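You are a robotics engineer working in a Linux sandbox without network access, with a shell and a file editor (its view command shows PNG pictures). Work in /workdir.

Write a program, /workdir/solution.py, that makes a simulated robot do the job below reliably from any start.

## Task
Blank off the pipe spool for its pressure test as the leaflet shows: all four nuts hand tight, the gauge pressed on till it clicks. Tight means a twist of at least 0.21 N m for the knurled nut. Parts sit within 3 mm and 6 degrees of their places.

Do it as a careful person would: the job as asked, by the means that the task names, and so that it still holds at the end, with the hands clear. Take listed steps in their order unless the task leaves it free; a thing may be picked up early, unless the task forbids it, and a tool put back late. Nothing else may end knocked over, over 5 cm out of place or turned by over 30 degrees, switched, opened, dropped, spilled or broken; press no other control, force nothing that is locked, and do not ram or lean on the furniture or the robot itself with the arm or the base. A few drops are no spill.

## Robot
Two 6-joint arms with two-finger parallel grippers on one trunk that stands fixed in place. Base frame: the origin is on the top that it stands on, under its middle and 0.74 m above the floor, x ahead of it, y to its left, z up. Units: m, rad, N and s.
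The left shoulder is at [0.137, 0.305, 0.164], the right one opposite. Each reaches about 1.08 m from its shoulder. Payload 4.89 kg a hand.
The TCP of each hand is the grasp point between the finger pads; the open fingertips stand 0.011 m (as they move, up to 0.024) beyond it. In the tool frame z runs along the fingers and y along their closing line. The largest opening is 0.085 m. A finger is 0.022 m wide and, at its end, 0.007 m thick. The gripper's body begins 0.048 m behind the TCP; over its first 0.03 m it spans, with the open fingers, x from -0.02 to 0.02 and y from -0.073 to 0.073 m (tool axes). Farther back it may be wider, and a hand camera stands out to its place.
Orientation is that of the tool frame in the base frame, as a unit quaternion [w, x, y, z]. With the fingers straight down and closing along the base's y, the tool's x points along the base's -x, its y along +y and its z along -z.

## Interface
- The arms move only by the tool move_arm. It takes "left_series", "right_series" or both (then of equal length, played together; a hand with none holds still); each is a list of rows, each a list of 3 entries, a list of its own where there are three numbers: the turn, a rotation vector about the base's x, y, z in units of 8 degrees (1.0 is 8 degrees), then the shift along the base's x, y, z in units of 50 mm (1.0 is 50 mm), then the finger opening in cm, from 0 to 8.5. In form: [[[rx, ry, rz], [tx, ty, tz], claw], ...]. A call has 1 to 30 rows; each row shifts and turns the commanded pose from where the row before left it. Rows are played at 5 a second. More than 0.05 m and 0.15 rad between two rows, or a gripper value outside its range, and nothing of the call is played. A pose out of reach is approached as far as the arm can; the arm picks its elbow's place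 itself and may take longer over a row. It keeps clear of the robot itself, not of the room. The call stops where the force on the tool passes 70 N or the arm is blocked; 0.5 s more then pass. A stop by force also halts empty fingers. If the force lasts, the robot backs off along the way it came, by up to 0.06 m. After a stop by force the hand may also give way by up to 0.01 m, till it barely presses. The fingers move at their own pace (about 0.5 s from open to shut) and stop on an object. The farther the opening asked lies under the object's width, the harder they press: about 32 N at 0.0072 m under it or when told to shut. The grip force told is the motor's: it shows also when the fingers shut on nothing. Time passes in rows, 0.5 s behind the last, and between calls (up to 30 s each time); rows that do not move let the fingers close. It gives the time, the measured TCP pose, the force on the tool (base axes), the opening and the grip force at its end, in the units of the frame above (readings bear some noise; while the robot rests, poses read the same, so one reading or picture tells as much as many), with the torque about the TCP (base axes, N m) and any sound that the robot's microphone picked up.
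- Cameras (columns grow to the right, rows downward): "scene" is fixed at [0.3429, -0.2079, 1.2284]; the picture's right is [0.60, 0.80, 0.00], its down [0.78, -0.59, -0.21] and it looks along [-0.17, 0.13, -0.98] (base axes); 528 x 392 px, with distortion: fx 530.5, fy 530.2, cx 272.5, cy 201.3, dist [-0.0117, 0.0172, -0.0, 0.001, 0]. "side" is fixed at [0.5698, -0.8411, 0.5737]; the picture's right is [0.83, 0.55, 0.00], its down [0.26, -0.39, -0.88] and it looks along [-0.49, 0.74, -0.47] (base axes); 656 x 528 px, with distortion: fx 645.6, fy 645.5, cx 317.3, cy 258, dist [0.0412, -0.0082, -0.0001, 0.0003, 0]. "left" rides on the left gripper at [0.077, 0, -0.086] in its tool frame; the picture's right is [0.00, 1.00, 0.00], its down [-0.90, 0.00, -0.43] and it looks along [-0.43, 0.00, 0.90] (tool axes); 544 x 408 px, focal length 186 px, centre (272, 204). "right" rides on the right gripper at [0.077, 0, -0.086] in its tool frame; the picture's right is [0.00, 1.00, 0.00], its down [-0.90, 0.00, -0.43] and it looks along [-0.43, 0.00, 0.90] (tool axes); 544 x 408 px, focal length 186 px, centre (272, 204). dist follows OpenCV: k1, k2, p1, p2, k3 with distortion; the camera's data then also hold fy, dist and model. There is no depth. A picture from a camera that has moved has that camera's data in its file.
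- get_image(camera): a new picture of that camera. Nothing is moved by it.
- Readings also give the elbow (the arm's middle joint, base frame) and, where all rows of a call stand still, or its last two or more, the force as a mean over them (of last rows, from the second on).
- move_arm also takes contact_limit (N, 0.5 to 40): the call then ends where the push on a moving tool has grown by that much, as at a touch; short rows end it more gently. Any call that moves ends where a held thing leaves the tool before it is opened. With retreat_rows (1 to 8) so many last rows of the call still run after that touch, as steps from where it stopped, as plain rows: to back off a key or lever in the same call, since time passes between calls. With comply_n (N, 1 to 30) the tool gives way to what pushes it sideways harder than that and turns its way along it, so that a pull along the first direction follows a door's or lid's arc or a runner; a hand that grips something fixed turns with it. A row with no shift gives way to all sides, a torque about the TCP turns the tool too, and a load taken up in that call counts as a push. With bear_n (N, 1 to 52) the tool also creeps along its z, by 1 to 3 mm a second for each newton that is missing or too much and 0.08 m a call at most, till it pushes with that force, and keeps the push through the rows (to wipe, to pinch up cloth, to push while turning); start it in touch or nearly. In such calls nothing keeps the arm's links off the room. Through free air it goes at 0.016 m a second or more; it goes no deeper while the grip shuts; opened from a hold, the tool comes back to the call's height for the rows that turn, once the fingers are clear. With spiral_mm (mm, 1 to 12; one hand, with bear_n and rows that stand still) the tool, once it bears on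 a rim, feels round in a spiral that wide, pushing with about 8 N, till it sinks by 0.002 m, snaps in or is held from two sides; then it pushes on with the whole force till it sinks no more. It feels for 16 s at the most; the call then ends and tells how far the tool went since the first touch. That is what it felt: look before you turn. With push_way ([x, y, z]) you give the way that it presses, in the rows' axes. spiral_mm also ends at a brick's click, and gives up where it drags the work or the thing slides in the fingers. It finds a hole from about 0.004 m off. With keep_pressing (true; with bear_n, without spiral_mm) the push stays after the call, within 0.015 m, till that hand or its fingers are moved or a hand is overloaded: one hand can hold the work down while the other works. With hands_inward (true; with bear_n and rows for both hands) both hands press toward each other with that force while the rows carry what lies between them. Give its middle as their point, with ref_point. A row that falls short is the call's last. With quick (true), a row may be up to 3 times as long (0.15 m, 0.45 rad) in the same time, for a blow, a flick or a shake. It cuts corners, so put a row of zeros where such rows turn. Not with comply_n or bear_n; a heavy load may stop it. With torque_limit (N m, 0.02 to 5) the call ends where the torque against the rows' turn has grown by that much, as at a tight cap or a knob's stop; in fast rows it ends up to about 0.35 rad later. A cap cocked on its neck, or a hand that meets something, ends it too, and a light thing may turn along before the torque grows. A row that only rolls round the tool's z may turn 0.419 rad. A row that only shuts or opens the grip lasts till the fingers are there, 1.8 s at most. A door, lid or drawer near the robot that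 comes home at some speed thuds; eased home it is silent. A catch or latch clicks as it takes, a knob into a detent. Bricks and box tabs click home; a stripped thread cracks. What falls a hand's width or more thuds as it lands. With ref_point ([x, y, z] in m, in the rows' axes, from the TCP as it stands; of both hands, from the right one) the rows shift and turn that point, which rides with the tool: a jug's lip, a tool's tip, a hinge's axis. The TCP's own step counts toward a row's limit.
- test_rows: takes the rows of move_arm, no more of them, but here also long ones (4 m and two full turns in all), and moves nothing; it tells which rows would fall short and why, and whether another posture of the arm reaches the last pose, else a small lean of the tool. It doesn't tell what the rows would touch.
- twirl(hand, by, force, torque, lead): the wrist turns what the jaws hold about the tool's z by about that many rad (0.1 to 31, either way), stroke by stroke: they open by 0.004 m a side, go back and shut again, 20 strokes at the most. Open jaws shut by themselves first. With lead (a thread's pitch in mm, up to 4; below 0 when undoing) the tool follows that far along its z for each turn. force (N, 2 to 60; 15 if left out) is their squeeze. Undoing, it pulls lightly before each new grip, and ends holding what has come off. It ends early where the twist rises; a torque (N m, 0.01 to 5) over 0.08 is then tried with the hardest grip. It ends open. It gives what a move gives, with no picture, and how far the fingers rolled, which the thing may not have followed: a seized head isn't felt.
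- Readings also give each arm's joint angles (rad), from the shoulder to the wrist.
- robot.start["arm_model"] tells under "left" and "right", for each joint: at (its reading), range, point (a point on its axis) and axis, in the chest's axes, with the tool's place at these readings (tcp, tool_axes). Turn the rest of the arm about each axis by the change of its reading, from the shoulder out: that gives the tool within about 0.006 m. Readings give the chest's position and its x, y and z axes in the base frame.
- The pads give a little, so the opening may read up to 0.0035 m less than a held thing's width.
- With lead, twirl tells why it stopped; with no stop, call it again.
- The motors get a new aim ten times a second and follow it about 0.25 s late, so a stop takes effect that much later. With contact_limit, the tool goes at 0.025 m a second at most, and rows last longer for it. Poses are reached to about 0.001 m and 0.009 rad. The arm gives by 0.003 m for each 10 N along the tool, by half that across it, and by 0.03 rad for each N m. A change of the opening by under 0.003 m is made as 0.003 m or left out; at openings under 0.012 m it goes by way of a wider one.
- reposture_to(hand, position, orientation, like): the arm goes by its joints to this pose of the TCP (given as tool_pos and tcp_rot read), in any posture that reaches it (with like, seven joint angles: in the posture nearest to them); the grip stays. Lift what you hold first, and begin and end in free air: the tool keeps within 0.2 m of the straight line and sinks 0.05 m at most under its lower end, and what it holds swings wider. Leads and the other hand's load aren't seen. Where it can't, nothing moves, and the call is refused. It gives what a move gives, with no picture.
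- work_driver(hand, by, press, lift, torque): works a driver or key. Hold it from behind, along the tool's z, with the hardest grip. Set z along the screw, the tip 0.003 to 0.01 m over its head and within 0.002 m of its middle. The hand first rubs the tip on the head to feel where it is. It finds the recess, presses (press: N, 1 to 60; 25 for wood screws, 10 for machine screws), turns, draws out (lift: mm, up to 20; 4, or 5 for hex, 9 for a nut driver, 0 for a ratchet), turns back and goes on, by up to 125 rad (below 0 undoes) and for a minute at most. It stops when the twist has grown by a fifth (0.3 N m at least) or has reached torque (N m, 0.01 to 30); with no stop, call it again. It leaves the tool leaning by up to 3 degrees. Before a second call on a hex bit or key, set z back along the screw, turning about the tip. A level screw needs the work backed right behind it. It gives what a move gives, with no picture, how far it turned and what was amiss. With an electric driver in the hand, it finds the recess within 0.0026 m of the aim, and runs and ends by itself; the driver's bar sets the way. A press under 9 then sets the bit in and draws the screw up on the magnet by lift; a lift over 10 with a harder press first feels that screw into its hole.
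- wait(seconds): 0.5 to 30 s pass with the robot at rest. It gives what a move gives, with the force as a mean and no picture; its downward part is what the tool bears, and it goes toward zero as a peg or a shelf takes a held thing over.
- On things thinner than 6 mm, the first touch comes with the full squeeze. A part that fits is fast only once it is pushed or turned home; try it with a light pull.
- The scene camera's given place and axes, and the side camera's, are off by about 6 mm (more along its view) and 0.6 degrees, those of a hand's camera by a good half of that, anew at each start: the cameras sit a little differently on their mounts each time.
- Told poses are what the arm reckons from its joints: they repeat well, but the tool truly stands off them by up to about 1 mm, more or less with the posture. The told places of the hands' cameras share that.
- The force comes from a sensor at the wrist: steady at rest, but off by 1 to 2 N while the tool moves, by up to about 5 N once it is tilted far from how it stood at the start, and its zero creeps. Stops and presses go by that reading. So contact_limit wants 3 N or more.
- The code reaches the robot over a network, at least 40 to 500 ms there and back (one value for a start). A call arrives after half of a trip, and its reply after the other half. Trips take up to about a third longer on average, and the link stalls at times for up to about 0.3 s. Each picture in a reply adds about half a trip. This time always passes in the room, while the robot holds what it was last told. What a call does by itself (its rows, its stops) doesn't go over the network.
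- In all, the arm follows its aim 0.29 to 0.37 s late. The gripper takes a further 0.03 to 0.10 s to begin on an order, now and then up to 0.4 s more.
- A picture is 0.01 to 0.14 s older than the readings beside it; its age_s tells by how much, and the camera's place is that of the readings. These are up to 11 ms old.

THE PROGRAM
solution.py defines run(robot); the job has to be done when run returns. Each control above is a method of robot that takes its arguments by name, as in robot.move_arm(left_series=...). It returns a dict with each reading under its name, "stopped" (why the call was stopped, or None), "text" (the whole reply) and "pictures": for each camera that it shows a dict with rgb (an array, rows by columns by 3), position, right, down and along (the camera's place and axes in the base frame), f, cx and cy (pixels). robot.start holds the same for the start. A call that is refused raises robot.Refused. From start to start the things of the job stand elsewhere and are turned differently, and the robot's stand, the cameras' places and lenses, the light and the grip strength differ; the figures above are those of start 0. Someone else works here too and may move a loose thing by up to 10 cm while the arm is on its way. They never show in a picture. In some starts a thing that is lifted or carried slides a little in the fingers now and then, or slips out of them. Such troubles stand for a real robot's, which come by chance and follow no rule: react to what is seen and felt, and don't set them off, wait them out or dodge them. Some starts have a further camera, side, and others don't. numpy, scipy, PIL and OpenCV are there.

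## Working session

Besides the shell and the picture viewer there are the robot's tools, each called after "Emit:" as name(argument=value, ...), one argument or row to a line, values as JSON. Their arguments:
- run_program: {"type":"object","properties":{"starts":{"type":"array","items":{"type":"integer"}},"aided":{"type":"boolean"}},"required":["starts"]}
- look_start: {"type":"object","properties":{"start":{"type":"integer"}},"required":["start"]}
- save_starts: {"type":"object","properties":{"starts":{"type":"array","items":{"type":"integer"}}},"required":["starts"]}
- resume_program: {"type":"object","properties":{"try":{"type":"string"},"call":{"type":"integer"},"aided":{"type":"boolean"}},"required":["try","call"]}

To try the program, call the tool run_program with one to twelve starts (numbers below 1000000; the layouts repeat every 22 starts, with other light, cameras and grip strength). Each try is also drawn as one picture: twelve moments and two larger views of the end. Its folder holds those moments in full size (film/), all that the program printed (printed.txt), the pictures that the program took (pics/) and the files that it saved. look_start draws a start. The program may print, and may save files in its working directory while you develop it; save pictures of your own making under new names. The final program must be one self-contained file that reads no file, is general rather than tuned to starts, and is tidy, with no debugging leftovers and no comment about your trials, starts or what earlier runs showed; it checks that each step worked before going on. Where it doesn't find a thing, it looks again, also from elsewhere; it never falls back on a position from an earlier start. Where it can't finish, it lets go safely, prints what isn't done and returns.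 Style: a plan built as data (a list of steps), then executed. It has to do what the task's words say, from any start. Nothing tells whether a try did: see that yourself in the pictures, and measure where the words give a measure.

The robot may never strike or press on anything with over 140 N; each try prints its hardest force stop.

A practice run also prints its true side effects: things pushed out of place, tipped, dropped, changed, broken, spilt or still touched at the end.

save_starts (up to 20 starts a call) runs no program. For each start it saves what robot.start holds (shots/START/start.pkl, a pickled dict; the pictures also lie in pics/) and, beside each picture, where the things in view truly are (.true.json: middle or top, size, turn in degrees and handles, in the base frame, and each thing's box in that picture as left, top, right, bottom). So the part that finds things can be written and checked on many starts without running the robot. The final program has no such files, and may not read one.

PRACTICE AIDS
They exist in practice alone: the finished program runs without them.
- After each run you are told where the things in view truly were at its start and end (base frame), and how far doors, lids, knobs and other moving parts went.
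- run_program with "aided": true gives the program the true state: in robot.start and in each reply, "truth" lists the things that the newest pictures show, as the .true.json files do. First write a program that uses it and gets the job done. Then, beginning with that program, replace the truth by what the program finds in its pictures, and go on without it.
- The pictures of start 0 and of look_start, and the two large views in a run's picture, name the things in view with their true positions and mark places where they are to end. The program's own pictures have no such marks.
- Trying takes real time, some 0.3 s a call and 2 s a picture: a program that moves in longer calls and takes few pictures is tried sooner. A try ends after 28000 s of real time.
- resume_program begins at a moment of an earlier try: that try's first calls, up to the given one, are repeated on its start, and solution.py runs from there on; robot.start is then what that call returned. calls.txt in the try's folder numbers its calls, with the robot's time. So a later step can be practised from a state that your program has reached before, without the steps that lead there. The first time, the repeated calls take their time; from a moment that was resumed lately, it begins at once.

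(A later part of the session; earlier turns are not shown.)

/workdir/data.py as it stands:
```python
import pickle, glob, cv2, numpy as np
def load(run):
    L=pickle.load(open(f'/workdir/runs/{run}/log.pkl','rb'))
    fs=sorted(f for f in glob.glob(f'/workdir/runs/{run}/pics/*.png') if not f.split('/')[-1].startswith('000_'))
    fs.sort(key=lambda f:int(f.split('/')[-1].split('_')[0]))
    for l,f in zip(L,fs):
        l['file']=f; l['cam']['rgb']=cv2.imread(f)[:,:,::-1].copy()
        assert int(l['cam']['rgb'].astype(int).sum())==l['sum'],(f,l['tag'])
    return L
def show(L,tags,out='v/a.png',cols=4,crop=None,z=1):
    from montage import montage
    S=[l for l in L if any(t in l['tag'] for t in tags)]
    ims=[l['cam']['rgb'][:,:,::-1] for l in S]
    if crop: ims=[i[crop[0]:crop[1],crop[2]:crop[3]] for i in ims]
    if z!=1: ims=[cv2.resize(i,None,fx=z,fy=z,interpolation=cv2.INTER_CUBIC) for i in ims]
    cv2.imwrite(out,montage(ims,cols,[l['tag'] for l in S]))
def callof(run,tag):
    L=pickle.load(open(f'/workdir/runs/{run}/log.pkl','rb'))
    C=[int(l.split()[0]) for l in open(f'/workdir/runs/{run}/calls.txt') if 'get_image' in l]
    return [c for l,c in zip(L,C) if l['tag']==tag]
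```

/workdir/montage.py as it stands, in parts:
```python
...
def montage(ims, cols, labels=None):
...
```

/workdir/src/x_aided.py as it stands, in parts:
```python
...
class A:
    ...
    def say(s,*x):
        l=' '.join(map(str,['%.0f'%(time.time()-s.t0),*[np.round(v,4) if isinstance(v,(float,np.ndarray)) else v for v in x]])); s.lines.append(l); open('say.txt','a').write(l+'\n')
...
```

Emit:
run_program(
  starts=[2,4,5,6,7,8,9,11,12,15,16,19],
  aided=true,
)

```text
start 2: the program ran to its end; ended at 374 s after 396 calls; force stops 0; side effects: none; picture: runs/017_start2/film.png
truly, at the start (base frame, m): fibre gasket middle [0.089, -0.286, 0.018], turned 90.0 degrees; test cover middle [0.255, -0.262, 0.023], turned 118.0 degrees; thick washer middle [0.227, 0.087, 0.021], turned 90.0 degrees; thick washer middle [0.227, 0.149, 0.021], turned 90.0 degrees; thick washer middle [0.186, 0.218, 0.011], turned 111.0 degrees; thick washer middle [0.227, 0.273, 0.021], turned 90.0 degrees; knurled nut middle [0.147, 0.102, 0.02], turned 89.0 degrees; knurled nut middle [0.161, 0.165, 0.02], turned 90.0 degrees; knurled nut middle [0.127, 0.223, 0.02], turned 89.0 degrees; knurled nut middle [0.15, 0.271, 0.02], turned 86.0 degrees; pressure gauge middle [0.101, 0.15, 0.059], turned 90.0 degrees
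truly, at the end (base frame, m): fibre gasket middle [0.15, -0.08, 0.083], turned 89.0 degrees; test cover middle [0.15, -0.08, 0.107], turned 90.0 degrees; thick washer middle [0.185, -0.045, 0.099], turned 94.0 degrees; thick washer middle [0.114, -0.116, 0.099], turned 92.0 degrees; thick washer middle [0.185, -0.115, 0.099], turned 109.0 degrees; thick washer middle [0.114, -0.044, 0.099], turned 93.0 degrees; knurled nut middle [0.185, -0.045, 0.123], turned 89.0 degrees; knurled nut middle [0.115, -0.115, 0.123], turned 91.0 degrees; knurled nut middle [0.185, -0.115, 0.123], turned 75.0 degrees; knurled nut middle [0.115, -0.045, 0.123], turned 85.0 degrees; pressure gauge middle [0.15, -0.08, 0.165], turned 90.0 degrees; leaflet middle [-0.192, -0.017, 0.133], turned 83.0 degrees

start 4: the program ran to its end; ended at 482 s after 444 calls; force stops 0; side effects: none; picture: runs/017_start4/film.png
truly, at the start (base frame, m): fibre gasket middle [0.089, -0.293, 0.018], turned 93.0 degrees; test cover middle [0.238, -0.358, 0.023], turned 82.0 degrees; thick washer middle [0.227, 0.087, 0.021], turned 90.0 degrees; thick washer middle [0.227, 0.149, 0.021], turned 90.0 degrees; thick washer middle [0.197, 0.208, 0.011], turned 98.0 degrees; thick washer middle [0.227, 0.273, 0.021], turned 90.0 degrees; knurled nut middle [0.165, 0.101, 0.02], turned 94.0 degrees; knurled nut middle [0.159, 0.15, 0.02], turned 83.0 degrees; knurled nut middle [0.107, 0.237, 0.02], turned 93.0 degrees; knurled nut middle [0.18, 0.269, 0.02], turned 87.0 degrees; pressure gauge middle [0.101, 0.15, 0.059], turned 90.0 degrees
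truly, at the end (base frame, m): fibre gasket middle [0.149, -0.08, 0.083], turned 48.0 degrees; test cover middle [0.15, -0.08, 0.107], turned 90.0 degrees; thick washer middle [0.186, -0.044, 0.099], turned 94.0 degrees; thick washer middle [0.115, -0.114, 0.099], turned 92.0 degrees; thick washer middle [0.185, -0.115, 0.099], turned 98.0 degrees; thick washer middle [0.115, -0.044, 0.099], turned 105.0 degrees; knurled nut middle [0.115, -0.115, 0.123], turned 94.0 degrees; knurled nut middle [0.185, -0.045, 0.123], turned 81.0 degrees; knurled nut middle [0.185, -0.115, 0.123], turned 63.0 degrees; knurled nut middle [0.115, -0.045, 0.123], turned 87.0 degrees; pressure gauge middle [0.15, -0.08, 0.165], turned 61.0 degrees; leaflet middle [-0.178, -0.061, 0.133], turned 83.0 degrees
57 LIFT the left arm was held up: stopped in row 5 (left hand): the held thing left the tool; the commanded pose is now the measured one clock: 76.6
left_tool_p
58 LOST gasket [([0.1, -0.269, 0.015], 10)]
319 MOVED nut0 [0.165 0.101 0.02 ] [0.159, 0.15, 0.02]

start 5: the program ran to its end; ended at 481 s after 506 calls; force stops 0; side effects: spool gauge on the floor; picture: runs/017_start5/film.png
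truly, at the start (base frame, m): fibre gasket middle [0.219, 0.296, 0.018], turned -91.0 degrees; test cover middle [0.024, 0.289, 0.023], turned -95.0 degrees; thick washer middle [0.073, -0.087, 0.021], turned -90.0 degrees; thick washer middle [0.073, -0.149, 0.021], turned -90.0 degrees; thick washer middle [0.073, -0.211, 0.021], turned -90.0 degrees; knurled nut middle [0.132, -0.094, 0.02], turned -88.0 degrees; knurled nut middle [0.153, -0.161, 0.02], turned -85.0 degrees; knurled nut middle [0.147, -0.223, 0.02], turned -78.0 degrees; knurled nut middle [0.133, -0.273, 0.02], turned -90.0 degrees; pressure gauge middle [0.199, -0.15, 0.059], turned -90.0 degrees; leaflet middle [0.419, 0.118, 0.133], turned -87.0 degrees
truly, at the end (base frame, m): fibre gasket middle [0.15, 0.08, 0.083], turned -91.0 degrees; test cover middle [0.149, 0.1, 0.134], turned -97.0 degrees; thick washer middle [0.173, 0.07, 0.109], turned -56.0 degrees; thick washer middle [0.095, -0.04, 0.015], turned 117.0 degrees; thick washer middle [0.185, 0.045, 0.099], turned -90.0 degrees; thick washer middle [0.109, 0.064, 0.106], turned -112.0 degrees; knurled nut middle [0.313, 0.017, 0.012], turned -28.0 degrees; knurled nut middle [0.115, 0.045, 0.123], turned -88.0 degrees; knurled nut middle [0.185, 0.045, 0.123], turned -84.0 degrees; knurled nut middle [0.111, 0.082, 0.126], turned -70.0 degrees; pressure gauge middle [-0.334, -0.095, -0.726], turned 111.0 degrees; leaflet middle [0.419, 0.118, 0.133], turned -87.0 degrees
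437 LOST nut3 [([0.185, 0.089, 0.13], 25), ([0.115, 0.045, 0.123], 0), ([0.185, 0.045, 0.123], 0), ([0.186, -0.252, 0.02], 0)]

start 6: the program ran to its end; ended at 402 s after 396 calls; force stops 0; side effects: none; picture: runs/017_start6/film.png
truly, at the start (base frame, m): fibre gasket middle [0.085, -0.29, 0.018], turned 90.0 degrees; test cover middle [0.273, -0.23, 0.023], turned 92.0 degrees; thick washer middle [0.227, 0.087, 0.021], turned 90.0 degrees; thick washer middle [0.227, 0.149, 0.021], turned 90.0 degrees; thick washer middle [0.227, 0.211, 0.021], turned 90.0 degrees; thick washer middle [0.183, 0.266, 0.011], turned 108.0 degrees; knurled nut middle [0.159, 0.096, 0.02], turned 104.0 degrees; knurled nut middle [0.155, 0.149, 0.02], turned 93.0 degrees; knurled nut middle [0.17, 0.213, 0.02], turned 72.0 degrees; knurled nut middle [0.114, 0.251, 0.02], turned 98.0 degrees; pressure gauge middle [0.101, 0.15, 0.059], turned 90.0 degrees
truly, at the end (base frame, m): fibre gasket middle [0.15, -0.081, 0.083], turned 90.0 degrees; test cover middle [0.15, -0.08, 0.107], turned 90.0 degrees; thick washer middle [0.186, -0.044, 0.099], turned 93.0 degrees; thick washer middle [0.114, -0.115, 0.099], turned 92.0 degrees; thick washer middle [0.185, -0.115, 0.099], turned 93.0 degrees; thick washer middle [0.114, -0.044, 0.099], turned 112.0 degrees; knurled nut middle [0.185, -0.045, 0.123], turned 105.0 degrees; knurled nut middle [0.115, -0.115, 0.123], turned 95.0 degrees; knurled nut middle [0.185, -0.115, 0.123], turned 68.0 degrees; knurled nut middle [0.115, -0.045, 0.123], turned 100.0 degrees; pressure gauge middle [0.15, -0.08, 0.165], turned 90.0 degrees; leaflet middle [-0.216, -0.05, 0.133], turned 86.0 degrees

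start 7: the program ran to its end; ended at 430 s after 434 calls; force stops 0; side effects: none; picture: runs/017_start7/film.png
truly, at the start (base frame, m): fibre gasket middle [0.035, -0.297, 0.018], turned 93.0 degrees; test cover middle [0.205, -0.217, 0.023], turned 104.0 degrees; thick washer middle [0.177, 0.087, 0.021], turned 90.0 degrees; thick washer middle [0.177, 0.149, 0.021], turned 90.0 degrees; thick washer middle [0.152, 0.211, 0.011], turned 88.0 degrees; thick washer middle [0.177, 0.273, 0.021], turned 90.0 degrees; knurled nut middle [0.106, 0.103, 0.02], turned 91.0 degrees; knurled nut middle [0.127, 0.162, 0.02], turned 79.0 degrees; knurled nut middle [0.057, 0.228, 0.02], turned 90.0 degrees; knurled nut middle [0.129, 0.259, 0.02], turned 88.0 degrees; pressure gauge middle [0.051, 0.15, 0.059], turned 90.0 degrees
truly, at the end (base frame, m): fibre gasket middle [0.101, -0.081, 0.083], turned 119.0 degrees; test cover middle [0.1, -0.08, 0.107], turned 90.0 degrees; thick washer middle [0.136, -0.045, 0.099], turned 92.0 degrees; thick washer middle [0.064, -0.116, 0.099], turned 90.0 degrees; thick washer middle [0.136, -0.115, 0.099], turned 85.0 degrees; thick washer middle [0.064, -0.045, 0.099], turned 23.0 degrees; knurled nut middle [0.065, -0.115, 0.123], turned 84.0 degrees; knurled nut middle [0.135, -0.045, 0.123], turned 85.0 degrees; knurled nut middle [0.135, -0.115, 0.123], turned 84.0 degrees; knurled nut middle [0.065, -0.045, 0.123], turned 90.0 degrees; pressure gauge middle [0.1, -0.08, 0.165], turned 90.0 degrees; leaflet middle [-0.18, -0.051, 0.133], turned 92.0 degrees
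285 LOST nut0 [([0.174, 0.12, 0.02], 0), ([0.127, 0.162, 0.02], 0), ([0.057, 0.228, 0.02], 0), ([0.129, 0.259, 0.02], 0)]

start 8: the program ran to its end; ended at 416 s after 409 calls; force stops 0; side effects: none; picture: runs/017_start8/film.png
truly, at the start (base frame, m): fibre gasket middle [0.215, 0.29, 0.018], turned -90.0 degrees; test cover middle [0.018, 0.237, 0.023], turned -107.0 degrees; thick washer middle [0.073, -0.087, 0.021], turned -90.0 degrees; thick washer middle [0.122, -0.204, 0.011], turned -98.0 degrees; thick washer middle [0.073, -0.211, 0.021], turned -90.0 degrees; thick washer middle [0.073, -0.273, 0.021], turned -90.0 degrees; knurled nut middle [0.144, -0.089, 0.02], turned -94.0 degrees; knurled nut middle [0.152, -0.155, 0.02], turned -78.0 degrees; knurled nut middle [0.19, -0.235, 0.02], turned -106.0 degrees; knurled nut middle [0.123, -0.264, 0.02], turned -94.0 degrees; pressure gauge middle [0.199, -0.15, 0.059], turned -90.0 degrees; leaflet middle [0.451, 0.073, 0.133], turned -109.0 degrees
truly, at the end (base frame, m): test cover middle [0.15, 0.08, 0.107], turned -90.0 degrees; thick washer middle [0.185, 0.115, 0.099], turned -90.0 degrees; thick washer middle [0.115, 0.044, 0.099], turned -109.0 degrees; thick washer middle [0.185, 0.045, 0.099], turned -86.0 degrees; thick washer middle [0.115, 0.115, 0.099], turned -90.0 degrees; knurled nut middle [0.185, 0.115, 0.123], turned -93.0 degrees; knurled nut middle [0.115, 0.045, 0.123], turned -79.0 degrees; knurled nut middle [0.185, 0.045, 0.123], turned -106.0 degrees; knurled nut middle [0.115, 0.115, 0.123], turned -92.0 degrees; pressure gauge middle [0.15, 0.08, 0.165], turned -90.0 degrees; leaflet middle [0.451, 0.073, 0.133], turned -109.0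 degrees
183 LOST washer1 [([0.185, 0.116, 0.099], 0), ([0.122, -0.208, 0.011], 0), ([0.073, -0.211, 0.021], 0), ([0.073, -0.273, 0.021], 0)]

start 9: the program ran to its end; ended at 423 s after 394 calls; force stops 0; side effects: none; picture: runs/017_start9/film.png
truly, at the start (base frame, m): fibre gasket middle [0.214, 0.278, 0.018], turned -93.0 degrees; test cover middle [0.036, 0.236, 0.023], turned -62.0 degrees; thick washer middle [0.073, -0.087, 0.021], turned -90.0 degrees; thick washer middle [0.073, -0.149, 0.021], turned -90.0 degrees; thick washer middle [0.073, -0.211, 0.021], turned -90.0 degrees; thick washer middle [0.073, -0.273, 0.021], turned -90.0 degrees; knurled nut middle [0.136, -0.09, 0.02], turned -91.0 degrees; knurled nut middle [0.131, -0.146, 0.02], turned -107.0 degrees; knurled nut middle [0.126, -0.222, 0.02], turned -93.0 degrees; knurled nut middle [0.175, -0.23, 0.02], turned -104.0 degrees; pressure gauge middle [0.199, -0.15, 0.059], turned -90.0 degrees; leaflet middle [0.372, -0.058, 0.133], turned -89.0 degrees
truly, at the end (base frame, m): fibre gasket middle [0.15, 0.08, 0.083], turned -93.0 degrees; test cover middle [0.151, 0.08, 0.107], turned -91.0 degrees; thick washer middle [0.185, 0.115, 0.099], turned -67.0 degrees; thick washer middle [0.115, 0.044, 0.099], turned -90.0 degrees; thick washer middle [0.186, 0.044, 0.099], turned -79.0 degrees; thick washer middle [0.114, 0.115, 0.099], turned -90.0 degrees; knurled nut middle [0.185, 0.115, 0.123], turned -90.0 degrees; knurled nut middle [0.115, 0.045, 0.123], turned -105.0 degrees; knurled nut middle [0.185, 0.045, 0.123], turned -95.0 degrees; knurled nut middle [0.115, 0.115, 0.123], turned -104.0 degrees; pressure gauge middle [0.151,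 0.08, 0.165], turned -90.0 degrees; leaflet middle [0.372, -0.058, 0.133], turned -89.0 degrees

start 11: the program ran to its end; ended at 382 s after 393 calls; force stops 0; side effects: none; picture: runs/017_start11/film.png
truly, at the start (base frame, m): fibre gasket middle [0.218, 0.289, 0.018], turned -85.0 degrees; test cover middle [0.051, 0.218, 0.023], turned -81.0 degrees; thick washer middle [0.073, -0.087, 0.021], turned -90.0 degrees; thick washer middle [0.073, -0.149, 0.021], turned -90.0 degrees; thick washer middle [0.073, -0.211, 0.021], turned -90.0 degrees; thick washer middle [0.073, -0.273, 0.021], turned -90.0 degrees; knurled nut middle [0.126, -0.091, 0.02], turned -84.0 degrees; knurled nut middle [0.128, -0.164, 0.02], turned -94.0 degrees; knurled nut middle [0.164, -0.222, 0.02], turned -67.0 degrees; knurled nut middle [0.133, -0.273, 0.02], turned -90.0 degrees; pressure gauge middle [0.199, -0.15, 0.059], turned -90.0 degrees; leaflet middle [0.395, 0.149, 0.133], turned -89.0 degrees
truly, at the end (base frame, m): fibre gasket middle [0.151, 0.08, 0.083], turned -84.0 degrees; test cover middle [0.15, 0.08, 0.107], turned -89.0 degrees; thick washer middle [0.186, 0.115, 0.099], turned -75.0 degrees; thick washer middle [0.115, 0.044, 0.099], turned -90.0 degrees; thick washer middle [0.186, 0.044, 0.099], turned -79.0 degrees; thick washer middle [0.115, 0.115, 0.099], turned -90.0 degrees; knurled nut middle [0.185, 0.115, 0.123], turned -85.0 degrees; knurled nut middle [0.115, 0.045, 0.123], turned -92.0 degrees; knurled nut middle [0.185, 0.045, 0.123], turned -64.0 degrees; knurled nut middle [0.115, 0.115, 0.123], turned -95.0 degrees; pressure gauge middle [0.15, 0.08, 0.165], turned -90.0 degrees; leaflet middle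 [0.395, 0.149, 0.133], turned -89.0 degrees

start 12: the program ran to its end; ended at 332 s after 263 calls; force stops 0; side effects: none; picture: runs/017_start12/film.png
truly, at the start (base frame, m): fibre gasket middle [0.22, 0.286, 0.018], turned -89.0 degrees; test cover middle [0.016, 0.265, 0.023], turned -125.0 degrees; thick washer middle [0.073, -0.087, 0.021], turned -90.0 degrees; thick washer middle [0.073, -0.149, 0.021], turned -90.0 degrees; thick washer middle [0.073, -0.211, 0.021], turned -90.0 degrees; thick washer middle [0.073, -0.273, 0.021], turned -90.0 degrees; knurled nut middle [0.12, -0.088, 0.02], turned -88.0 degrees; knurled nut middle [0.125, -0.145, 0.02], turned -104.0 degrees; knurled nut middle [0.152, -0.2, 0.02], turned -75.0 degrees; knurled nut middle [0.192, -0.256, 0.02], turned -83.0 degrees; pressure gauge middle [0.199, -0.15, 0.059], turned -90.0 degrees; leaflet middle [0.475, 0.161, 0.133], turned -106.0 degrees
truly, at the end (base frame, m): fibre gasket middle [0.15, 0.08, 0.083], turned -86.0 degrees; test cover middle [0.15, 0.079, 0.107], turned -90.0 degrees; thick washer middle [0.186, 0.116, 0.099], turned -83.0 degrees; thick washer middle [0.115, 0.045, 0.099], turned -91.0 degrees; thick washer middle [0.185, 0.045, 0.099], turned -89.0 degrees; thick washer middle [0.08, -0.277, 0.021], turned -96.0 degrees; knurled nut middle [0.12, -0.088, 0.02], turned -88.0 degrees; knurled nut middle [0.125, -0.145, 0.02], turned -104.0 degrees; knurled nut middle [0.152, -0.2, 0.02], turned -75.0 degrees; knurled nut middle [0.192, -0.256, 0.02], turned -83.0 degrees; pressure gauge middle [0.199, -0.15, 0.059], turned -90.0 degrees
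FAIL Trouble('fetch')
265 LIFT the left arm was held up: stopped in row 5 (left hand): the held thing left the tool; the commanded pose is now the measured one clock: 300.6
left_tool
266 LOST washer3 [([0.186, 0.116, 0.099], 0), ([0.115, 0.045, 0.099], 0), ([0.185, 0.045, 0.099], 0), ([0.076, -0.275, 0.023], 26)]
280 LOST washer3 [([0.186, 0.116, 0.099], 0), ([0.115, 0.045, 0.099], 0), ([0.185, 0.045, 0.099], 0), ([0.08, -0.277, 0.021], 50)]
292 LOST washer3 [([0.186, 0.116, 0.099], 0), ([0.115, 0.045, 0.099], 0), ([0.185, 0.045, 0.099], 0), ([0.08, -0.277, 0.021], 50)]

start 15: the program ran to its end; ended at 395 s after 407 calls; force stops 0; side effects: none; picture: runs/017_start15/film.png
truly, at the start (base frame, m): fibre gasket middle [0.216, 0.299, 0.018], turned -93.0 degrees; test cover middle [0.034, 0.252, 0.023], turned -117.0 degrees; thick washer middle [0.073, -0.087, 0.021], turned -90.0 degrees; thick washer middle [0.073, -0.149, 0.021], turned -90.0 degrees; thick washer middle [0.073, -0.211, 0.021], turned -90.0 degrees; thick washer middle [0.073, -0.273, 0.021], turned -90.0 degrees; knurled nut middle [0.135, -0.094, 0.02], turned -84.0 degrees; knurled nut middle [0.123, -0.146, 0.02], turned -86.0 degrees; knurled nut middle [0.133, -0.202, 0.02], turned -65.0 degrees; knurled nut middle [0.132, -0.264, 0.02], turned -78.0 degrees; pressure gauge middle [0.199, -0.15, 0.059], turned -90.0 degrees; leaflet middle [0.39, -0.047, 0.133], turned -91.0 degrees
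truly, at the end (base frame, m): fibre gasket middle [0.151, 0.081, 0.083], turned -94.0 degrees; test cover middle [0.15, 0.08, 0.107], turned -90.0 degrees; thick washer middle [0.114, 0.044, 0.099], turned -91.0 degrees; thick washer middle [0.185, 0.044, 0.099], turned -88.0 degrees; thick washer middle [0.114, 0.114, 0.099], turned -90.0 degrees; knurled nut middle [0.185, 0.115, 0.123], turned -83.0 degrees; knurled nut middle [0.115, 0.045, 0.123], turned -80.0 degrees; knurled nut middle [0.185, 0.045, 0.123], turned -68.0 degrees; knurled nut middle [0.115, 0.115, 0.123], turned -93.0 degrees; pressure gauge middle [0.15, 0.08, 0.165], turned -90.0 degrees; leaflet middle [0.39, -0.047, 0.133], turned -91.0 degrees
358 MOVED nut3 [ 0.132 -0.264  0.02 ] [0.153, -0.254, 0.02]

start 16: the program ran to its end; ended at 507 s after 457 calls; force stops 0; side effects: none; picture: runs/017_start16/film.png
truly, at the start (base frame, m): fibre gasket middle [0.035, -0.29, 0.018], turned 90.0 degrees; test cover middle [0.199, -0.308, 0.023], turned 110.0 degrees; thick washer middle [0.155, 0.093, 0.016], turned 91.0 degrees; thick washer middle [0.157, 0.152, 0.016], turned 88.0 degrees; thick washer middle [0.177, 0.211, 0.021], turned 90.0 degrees; thick washer middle [0.156, 0.27, 0.016], turned 90.0 degrees; knurled nut middle [0.107, 0.091, 0.02], turned 100.0 degrees; knurled nut middle [0.109, 0.141, 0.02], turned 92.0 degrees; knurled nut middle [0.058, 0.246, 0.02], turned 107.0 degrees; knurled nut middle [0.11, 0.227, 0.02], turned 93.0 degrees; pressure gauge middle [0.051, 0.15, 0.059], turned 90.0 degrees
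truly, at the end (base frame, m): fibre gasket middle [0.1, -0.081, 0.083], turned 118.0 degrees; test cover middle [0.101, -0.08, 0.107], turned 90.0 degrees; thick washer middle [0.136, -0.044, 0.099], turned 91.0 degrees; thick washer middle [0.065, -0.115, 0.099], turned 93.0 degrees; thick washer middle [0.135, -0.116, 0.099], turned 87.0 degrees; thick washer middle [0.065, -0.045, 0.099], turned 11.0 degrees; knurled nut middle [0.135, -0.045, 0.123], turned 102.0 degrees; knurled nut middle [0.065, -0.115, 0.123], turned 87.0 degrees; knurled nut middle [0.065, -0.045, 0.123], turned 106.0 degrees; knurled nut middle [0.135, -0.115, 0.123], turned 94.0 degrees; pressure gauge middle [0.101, -0.08, 0.165], turned 91.0 degrees; leaflet middle [-0.235, -0.038, 0.133], turned 99.0 degrees
366 LOST nut1 [([0.135, -0.045, 0.123], 0), ([0.185, 0.115, 0.02], 0), ([0.058, 0.246, 0.02], 0), ([0.11, 0.227, 0.02], 0)]

start 19: the program ran to its end; ended at 232 s after 232 calls; force stops 0; side effects: none; picture: runs/017_start19/film.png
truly, at the start (base frame, m): fibre gasket middle [0.031, -0.284, 0.018], turned 89.0 degrees; test cover middle [0.266, -0.254, 0.023], turned 88.0 degrees; thick washer middle [0.177, 0.087, 0.021], turned 90.0 degrees; thick washer middle [0.177, 0.149, 0.021], turned 90.0 degrees; thick washer middle [0.177, 0.211, 0.021], turned 90.0 degrees; thick washer middle [0.177, 0.273, 0.021], turned 90.0 degrees; knurled nut middle [0.104, 0.097, 0.02], turned 93.0 degrees; knurled nut middle [0.128, 0.162, 0.02], turned 101.0 degrees; knurled nut middle [0.118, 0.215, 0.02], turned 77.0 degrees; knurled nut middle [0.085, 0.27, 0.02], turned 99.0 degrees; pressure gauge middle [0.051, 0.15, 0.059], turned 90.0 degrees
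truly, at the end (base frame, m): test cover middle [0.1, -0.081, 0.107], turned 90.0 degrees; thick washer middle [0.136, -0.044, 0.099], turned 93.0 degrees; thick washer middle [0.168, 0.124, 0.011], turned 105.0 degrees; thick washer middle [0.177, 0.211, 0.021], turned 90.0 degrees; thick washer middle [0.177, 0.273, 0.021], turned 90.0 degrees; knurled nut middle [0.104, 0.097, 0.02], turned 93.0 degrees; knurled nut middle [0.128, 0.162, 0.02], turned 101.0 degrees; knurled nut middle [0.118, 0.215, 0.02], turned 77.0 degrees; knurled nut middle [0.085, 0.27, 0.02], turned 99.0 degrees; pressure gauge middle [0.051, 0.15, 0.059], turned 90.0 degrees
FAIL Trouble('fetch')
50 LIFT the left arm was held up: stopped in row 4 (left hand): the held thing left the tool; the commanded pose is now the measured one clock: 63.3
left_tool_p
51 LOST gasket [([0.008, -0.231, 0.012], 14)]
189 LIFT the right arm was held up: stopped in row 5 (right hand): the held thing left the tool; the commanded pose is now the measured one clock: 205.7
left_to
190 LOST washer1 [([0.136, -0.044, 0.099], 0), ([0.168, 0.124, 0.011], 0), ([0.177, 0.211, 0.021], 0), ([0.177, 0.273, 0.021], 0)]
205 LOST washer1 [([0.136, -0.044, 0.099], 0), ([0.168, 0.124, 0.011], 0), ([0.177, 0.211, 0.021], 0), ([0.177, 0.273, 0.021], 0)]
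216 LOST washer1 [([0.136, -0.044, 0.099], 0), ([0.168, 0.124, 0.011], 0), ([0.177, 0.211, 0.021], 0), ([0.177, 0.273, 0.021], 0)]
```

```bash
cd /workdir; cat > slides.py <<'EOF'
import re,numpy as np,sys,glob
for f in sorted(glob.glob(sys.argv[1]+'*/say.txt')):
    D={}
    for l in open(f):
        m=re.search(r'rel (\w+) \[(.*)\] (\S+) (\S+) (\S+)',l)
        if m: D.setdefault(m[1],[]).append((np.array(m[2].split(),float),float(m[3]),float(m[5])))
    print(f)
    for k,v in D.items():
        if max(np.abs(x[0]-v[0][0]).max() for x in v)>1.6 or max(abs(x[1]-v[0][1]) for x in v)>2:
            o=[]
            for x in v:
                if not o or np.abs(x[0]-o[-1][0]).max()>1.3 or abs(x[1]-o[-1][1])>2: o.append(x)
            print('  ',k,' '.join('(%.0f %.0f %.0f|%d)'%(*x[0],x[1]) for x in o[:8]))
EOF
python slides.py runs/017; grep -E "cover" runs/017_start5/say.txt | cut -c1-150; grep -A6 -E "LIFT" runs/017_start19/say.txt | cut -c1-200 | head -30
```

```text
runs/017_start11/say.txt
runs/017_start12/say.txt
   cover (-0 0 15|0) (-2 0 16|16)
   washer3 (-0 -1 20|1) (1 2 120|26) (-0 2 17|50) (1 5 149|50) (0 1 21|50) (-0 -0 149|50)
runs/017_start15/say.txt
runs/017_start16/say.txt
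   gasket (-0 32 20|0) (12 33 26|28)
   washer0 (1 1 19|20) (1 0 19|16)
   washer1 (0 -1 19|23) (-0 -1 18|14)
   washer3 (0 -1 20|23) (-2 -1 20|23) (-1 -0 19|15)
   nut1 (79 -13 20|0) (79 -13 150|0) (0 -1 26|0)
runs/017_start19/say.txt
   gasket (-1 32 21|1) (47 -0 126|14) (-4 -32 28|14) (-10 -31 31|20)
   washer1 (-0 0 20|0) (-9 -25 152|0) (-0 0 35|0) (-0 -0 159|0) (-0 0 35|0) (-0 -0 158|0)
runs/017_start2/say.txt
runs/017_start4/say.txt
   gasket (-0 -33 20|0) (21 -18 128|10) (0 -32 24|8)
runs/017_start5/say.txt
   cover (-0 -0 15|0) (-1 -0 21|48) (-2 -0 22|16) (-2 -0 21|0)
   nut0 (1 0 20|0) (-1 -0 15|15)
   nut3 (-55 14 20|0) (-56 14 150|0) (-1 -0 19|0) (1 0 16|13)
runs/017_start6/say.txt
runs/017_start7/say.txt
   gasket (-0 33 20|0) (11 34 26|35)
   washer3 (-0 0 19|1) (2 1 19|1)
   nut0 (-31 55 20|0) (-31 55 151|0) (-0 -0 20|0)
runs/017_start8/say.txt
   washer1 (1 -3 27|0) (49 4 149|0) (0 0 22|0)
runs/017_start9/say.txt
66 grip cover [0.024 0.289 0.023] 0 yaw 1.4835 room 0.0076 hit False gap 0.0239 [ 0.6 -0.4  1.6] [-0.0002 -0.0002 -0.0003]
67   rel cover [-0.2 -0.2 14.7] 0 -95.0 0.0239
69   rel cover [-1.3 -0.3 21.1] 48 -96.0 0.0239
69   rel cover [-1.3 -0.3 21.1] 48 -96.0 0.0239
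73   rel cover [-1.8 -0.4 21.5] 16 -94.0 0.0239
76 touch cover True 0.1582 exp 0.1223 [ 0.3 -0.3 35.9] [ 0.7 -0.5  0. ] room 0.0694 []
77   rel cover [-2.1 -0.2 21.2] 0 -95.0 0.0239
80   rel cover [-2.3 -0.5 20.8] 0 -95.0 0.0239
84   rel cover [-1.8  0.5 21. ] 0 -95.0 0.0239
91 placed cover (array([ 0.,  0., 30.]), 0, -95.0)
50 LIFT the left arm was held up: stopped in row 4 (left hand): the held thing left the tool; the commanded pose is now the measured one clock: 63.3
left_tool_pos: [-0.0017, -0.2773, 0.138]
left_tcp_rot: [0.001, 0.774, 0.633, 0.001]
left_ft_force: [-0.4, 0.6, 0.1]
left_ft_torque: [-0.08 t_elbow: [0.066, -0.424, 0.5891]
left joints allow a turn about the tool's z of: [2.618, -3.316]
chest position: [-0.0, -0.0, 0.1641]
--
189 LIFT the right arm was held up: stopped in row 5 (right hand): the held thing left the tool; the commanded pose is now the measured one clock: 205.7
left_tool_pos: [-0.1089, 0.7571, 0.6463]
left_tcp_rot: [-0.001, 0.933, -0.36, 0.003]
left_ft_force: [0.5, 0.2, 1.0]
left_ft_torque: [-0.0 t_elbow: [0.1, -0.3168, 0.574]
right joints allow a turn about the tool's z of: [1.222, -4.887]
chest position: [-0.0, -0.0, 0.1641]
```

```bash
cd /workdir && cat >> data.py <<'EOF'
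RUNS=['014_start0']+['016_start%d'%s for s in (1,3,10,14,17)]+['017_start%d'%s for s in (2,4,5,6,7,8,9,11,12,15,16,19)]
def one(run,tags):
    L=pickle.load(open(f'/workdir/runs/{run}/log.pkl','rb'))
    fs=[f for f in glob.glob(f'/workdir/runs/{run}/pics/*.png') if not f.split('/')[-1].startswith('000_')]
    fs.sort(key=lambda f:int(f.split('/')[-1].split('_')[0]))
    out=[]
    for l,f in zip(L,fs):
        if tags(l['tag']) if callable(tags) else l['tag'] in tags:
            l['cam']['rgb']=cv2.imread(f)[:,:,::-1].copy(); l['run']=run
            assert int(l['cam']['rgb'].astype(int).sum())==l['sum'],(f,l['tag'])
            out.append(l)
    return out
def grid(S,cols,crop=None,z=1,out='v/a.png'):
    from montage import montage
    ims=[l['cam']['rgb'][:,:,::-1] for l in S]
    if crop: ims=[i[crop[0]:crop[1],crop[2]:crop[3]] for i in ims]
    if z!=1: ims=[cv2.resize(i,None,fx=z,fy=z,interpolation=cv2.INTER_CUBIC) for i in ims]
    cv2.imwrite(out,montage(ims,cols,[l['run'].split('start')[1]+' '+l['tag'] for l in S]))
EOF
python -c "
from data import *
S=[one(r,['washer0_sur'])[0] for r in RUNS]; grid(S,6,crop=(20,250,160,380),z=1.4)"
```

```text
(no output)
```

View /workdir/v/a.png

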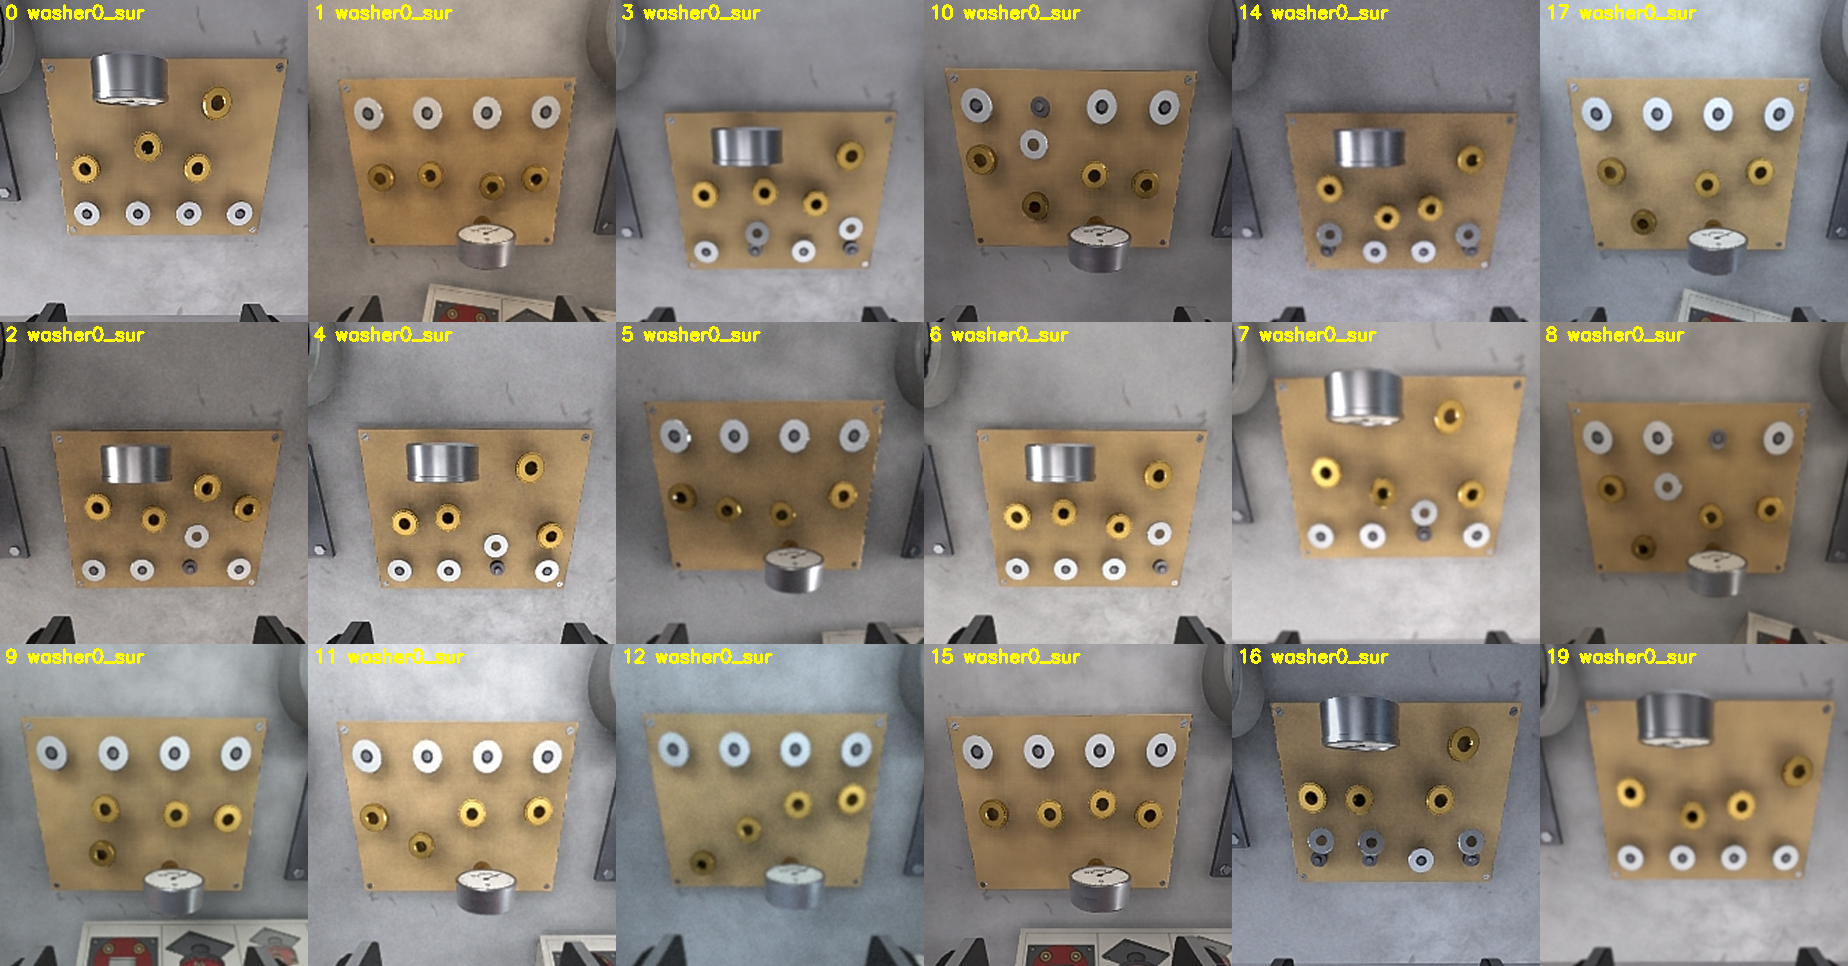

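```bash
cd /workdir && python -c "
from data import *
S=[]
for r in ('017_start15','017_start12','017_start16','017_start5'): S+=one(r,['washer1_hov','washer1_lift','washer1_near','washer1_done','nut1_hov','nut1_lift','nut1_near','nut1_done'])[:8]; S+=[S[-1]]*((-len(S))%8)
grid(S,8,crop=(160,290,214,330),z=2)
S=[]
for r in ('017_start4','017_start11','017_start16'): S+=one(r,['gauge_app','gauge_hov','gauge_lift','gauge_near','gauge_done'])[:5]
grid(S,5,crop=(110,350,152,392),z=1.5,out='v/b.png')"
```

```text
(no output)
```

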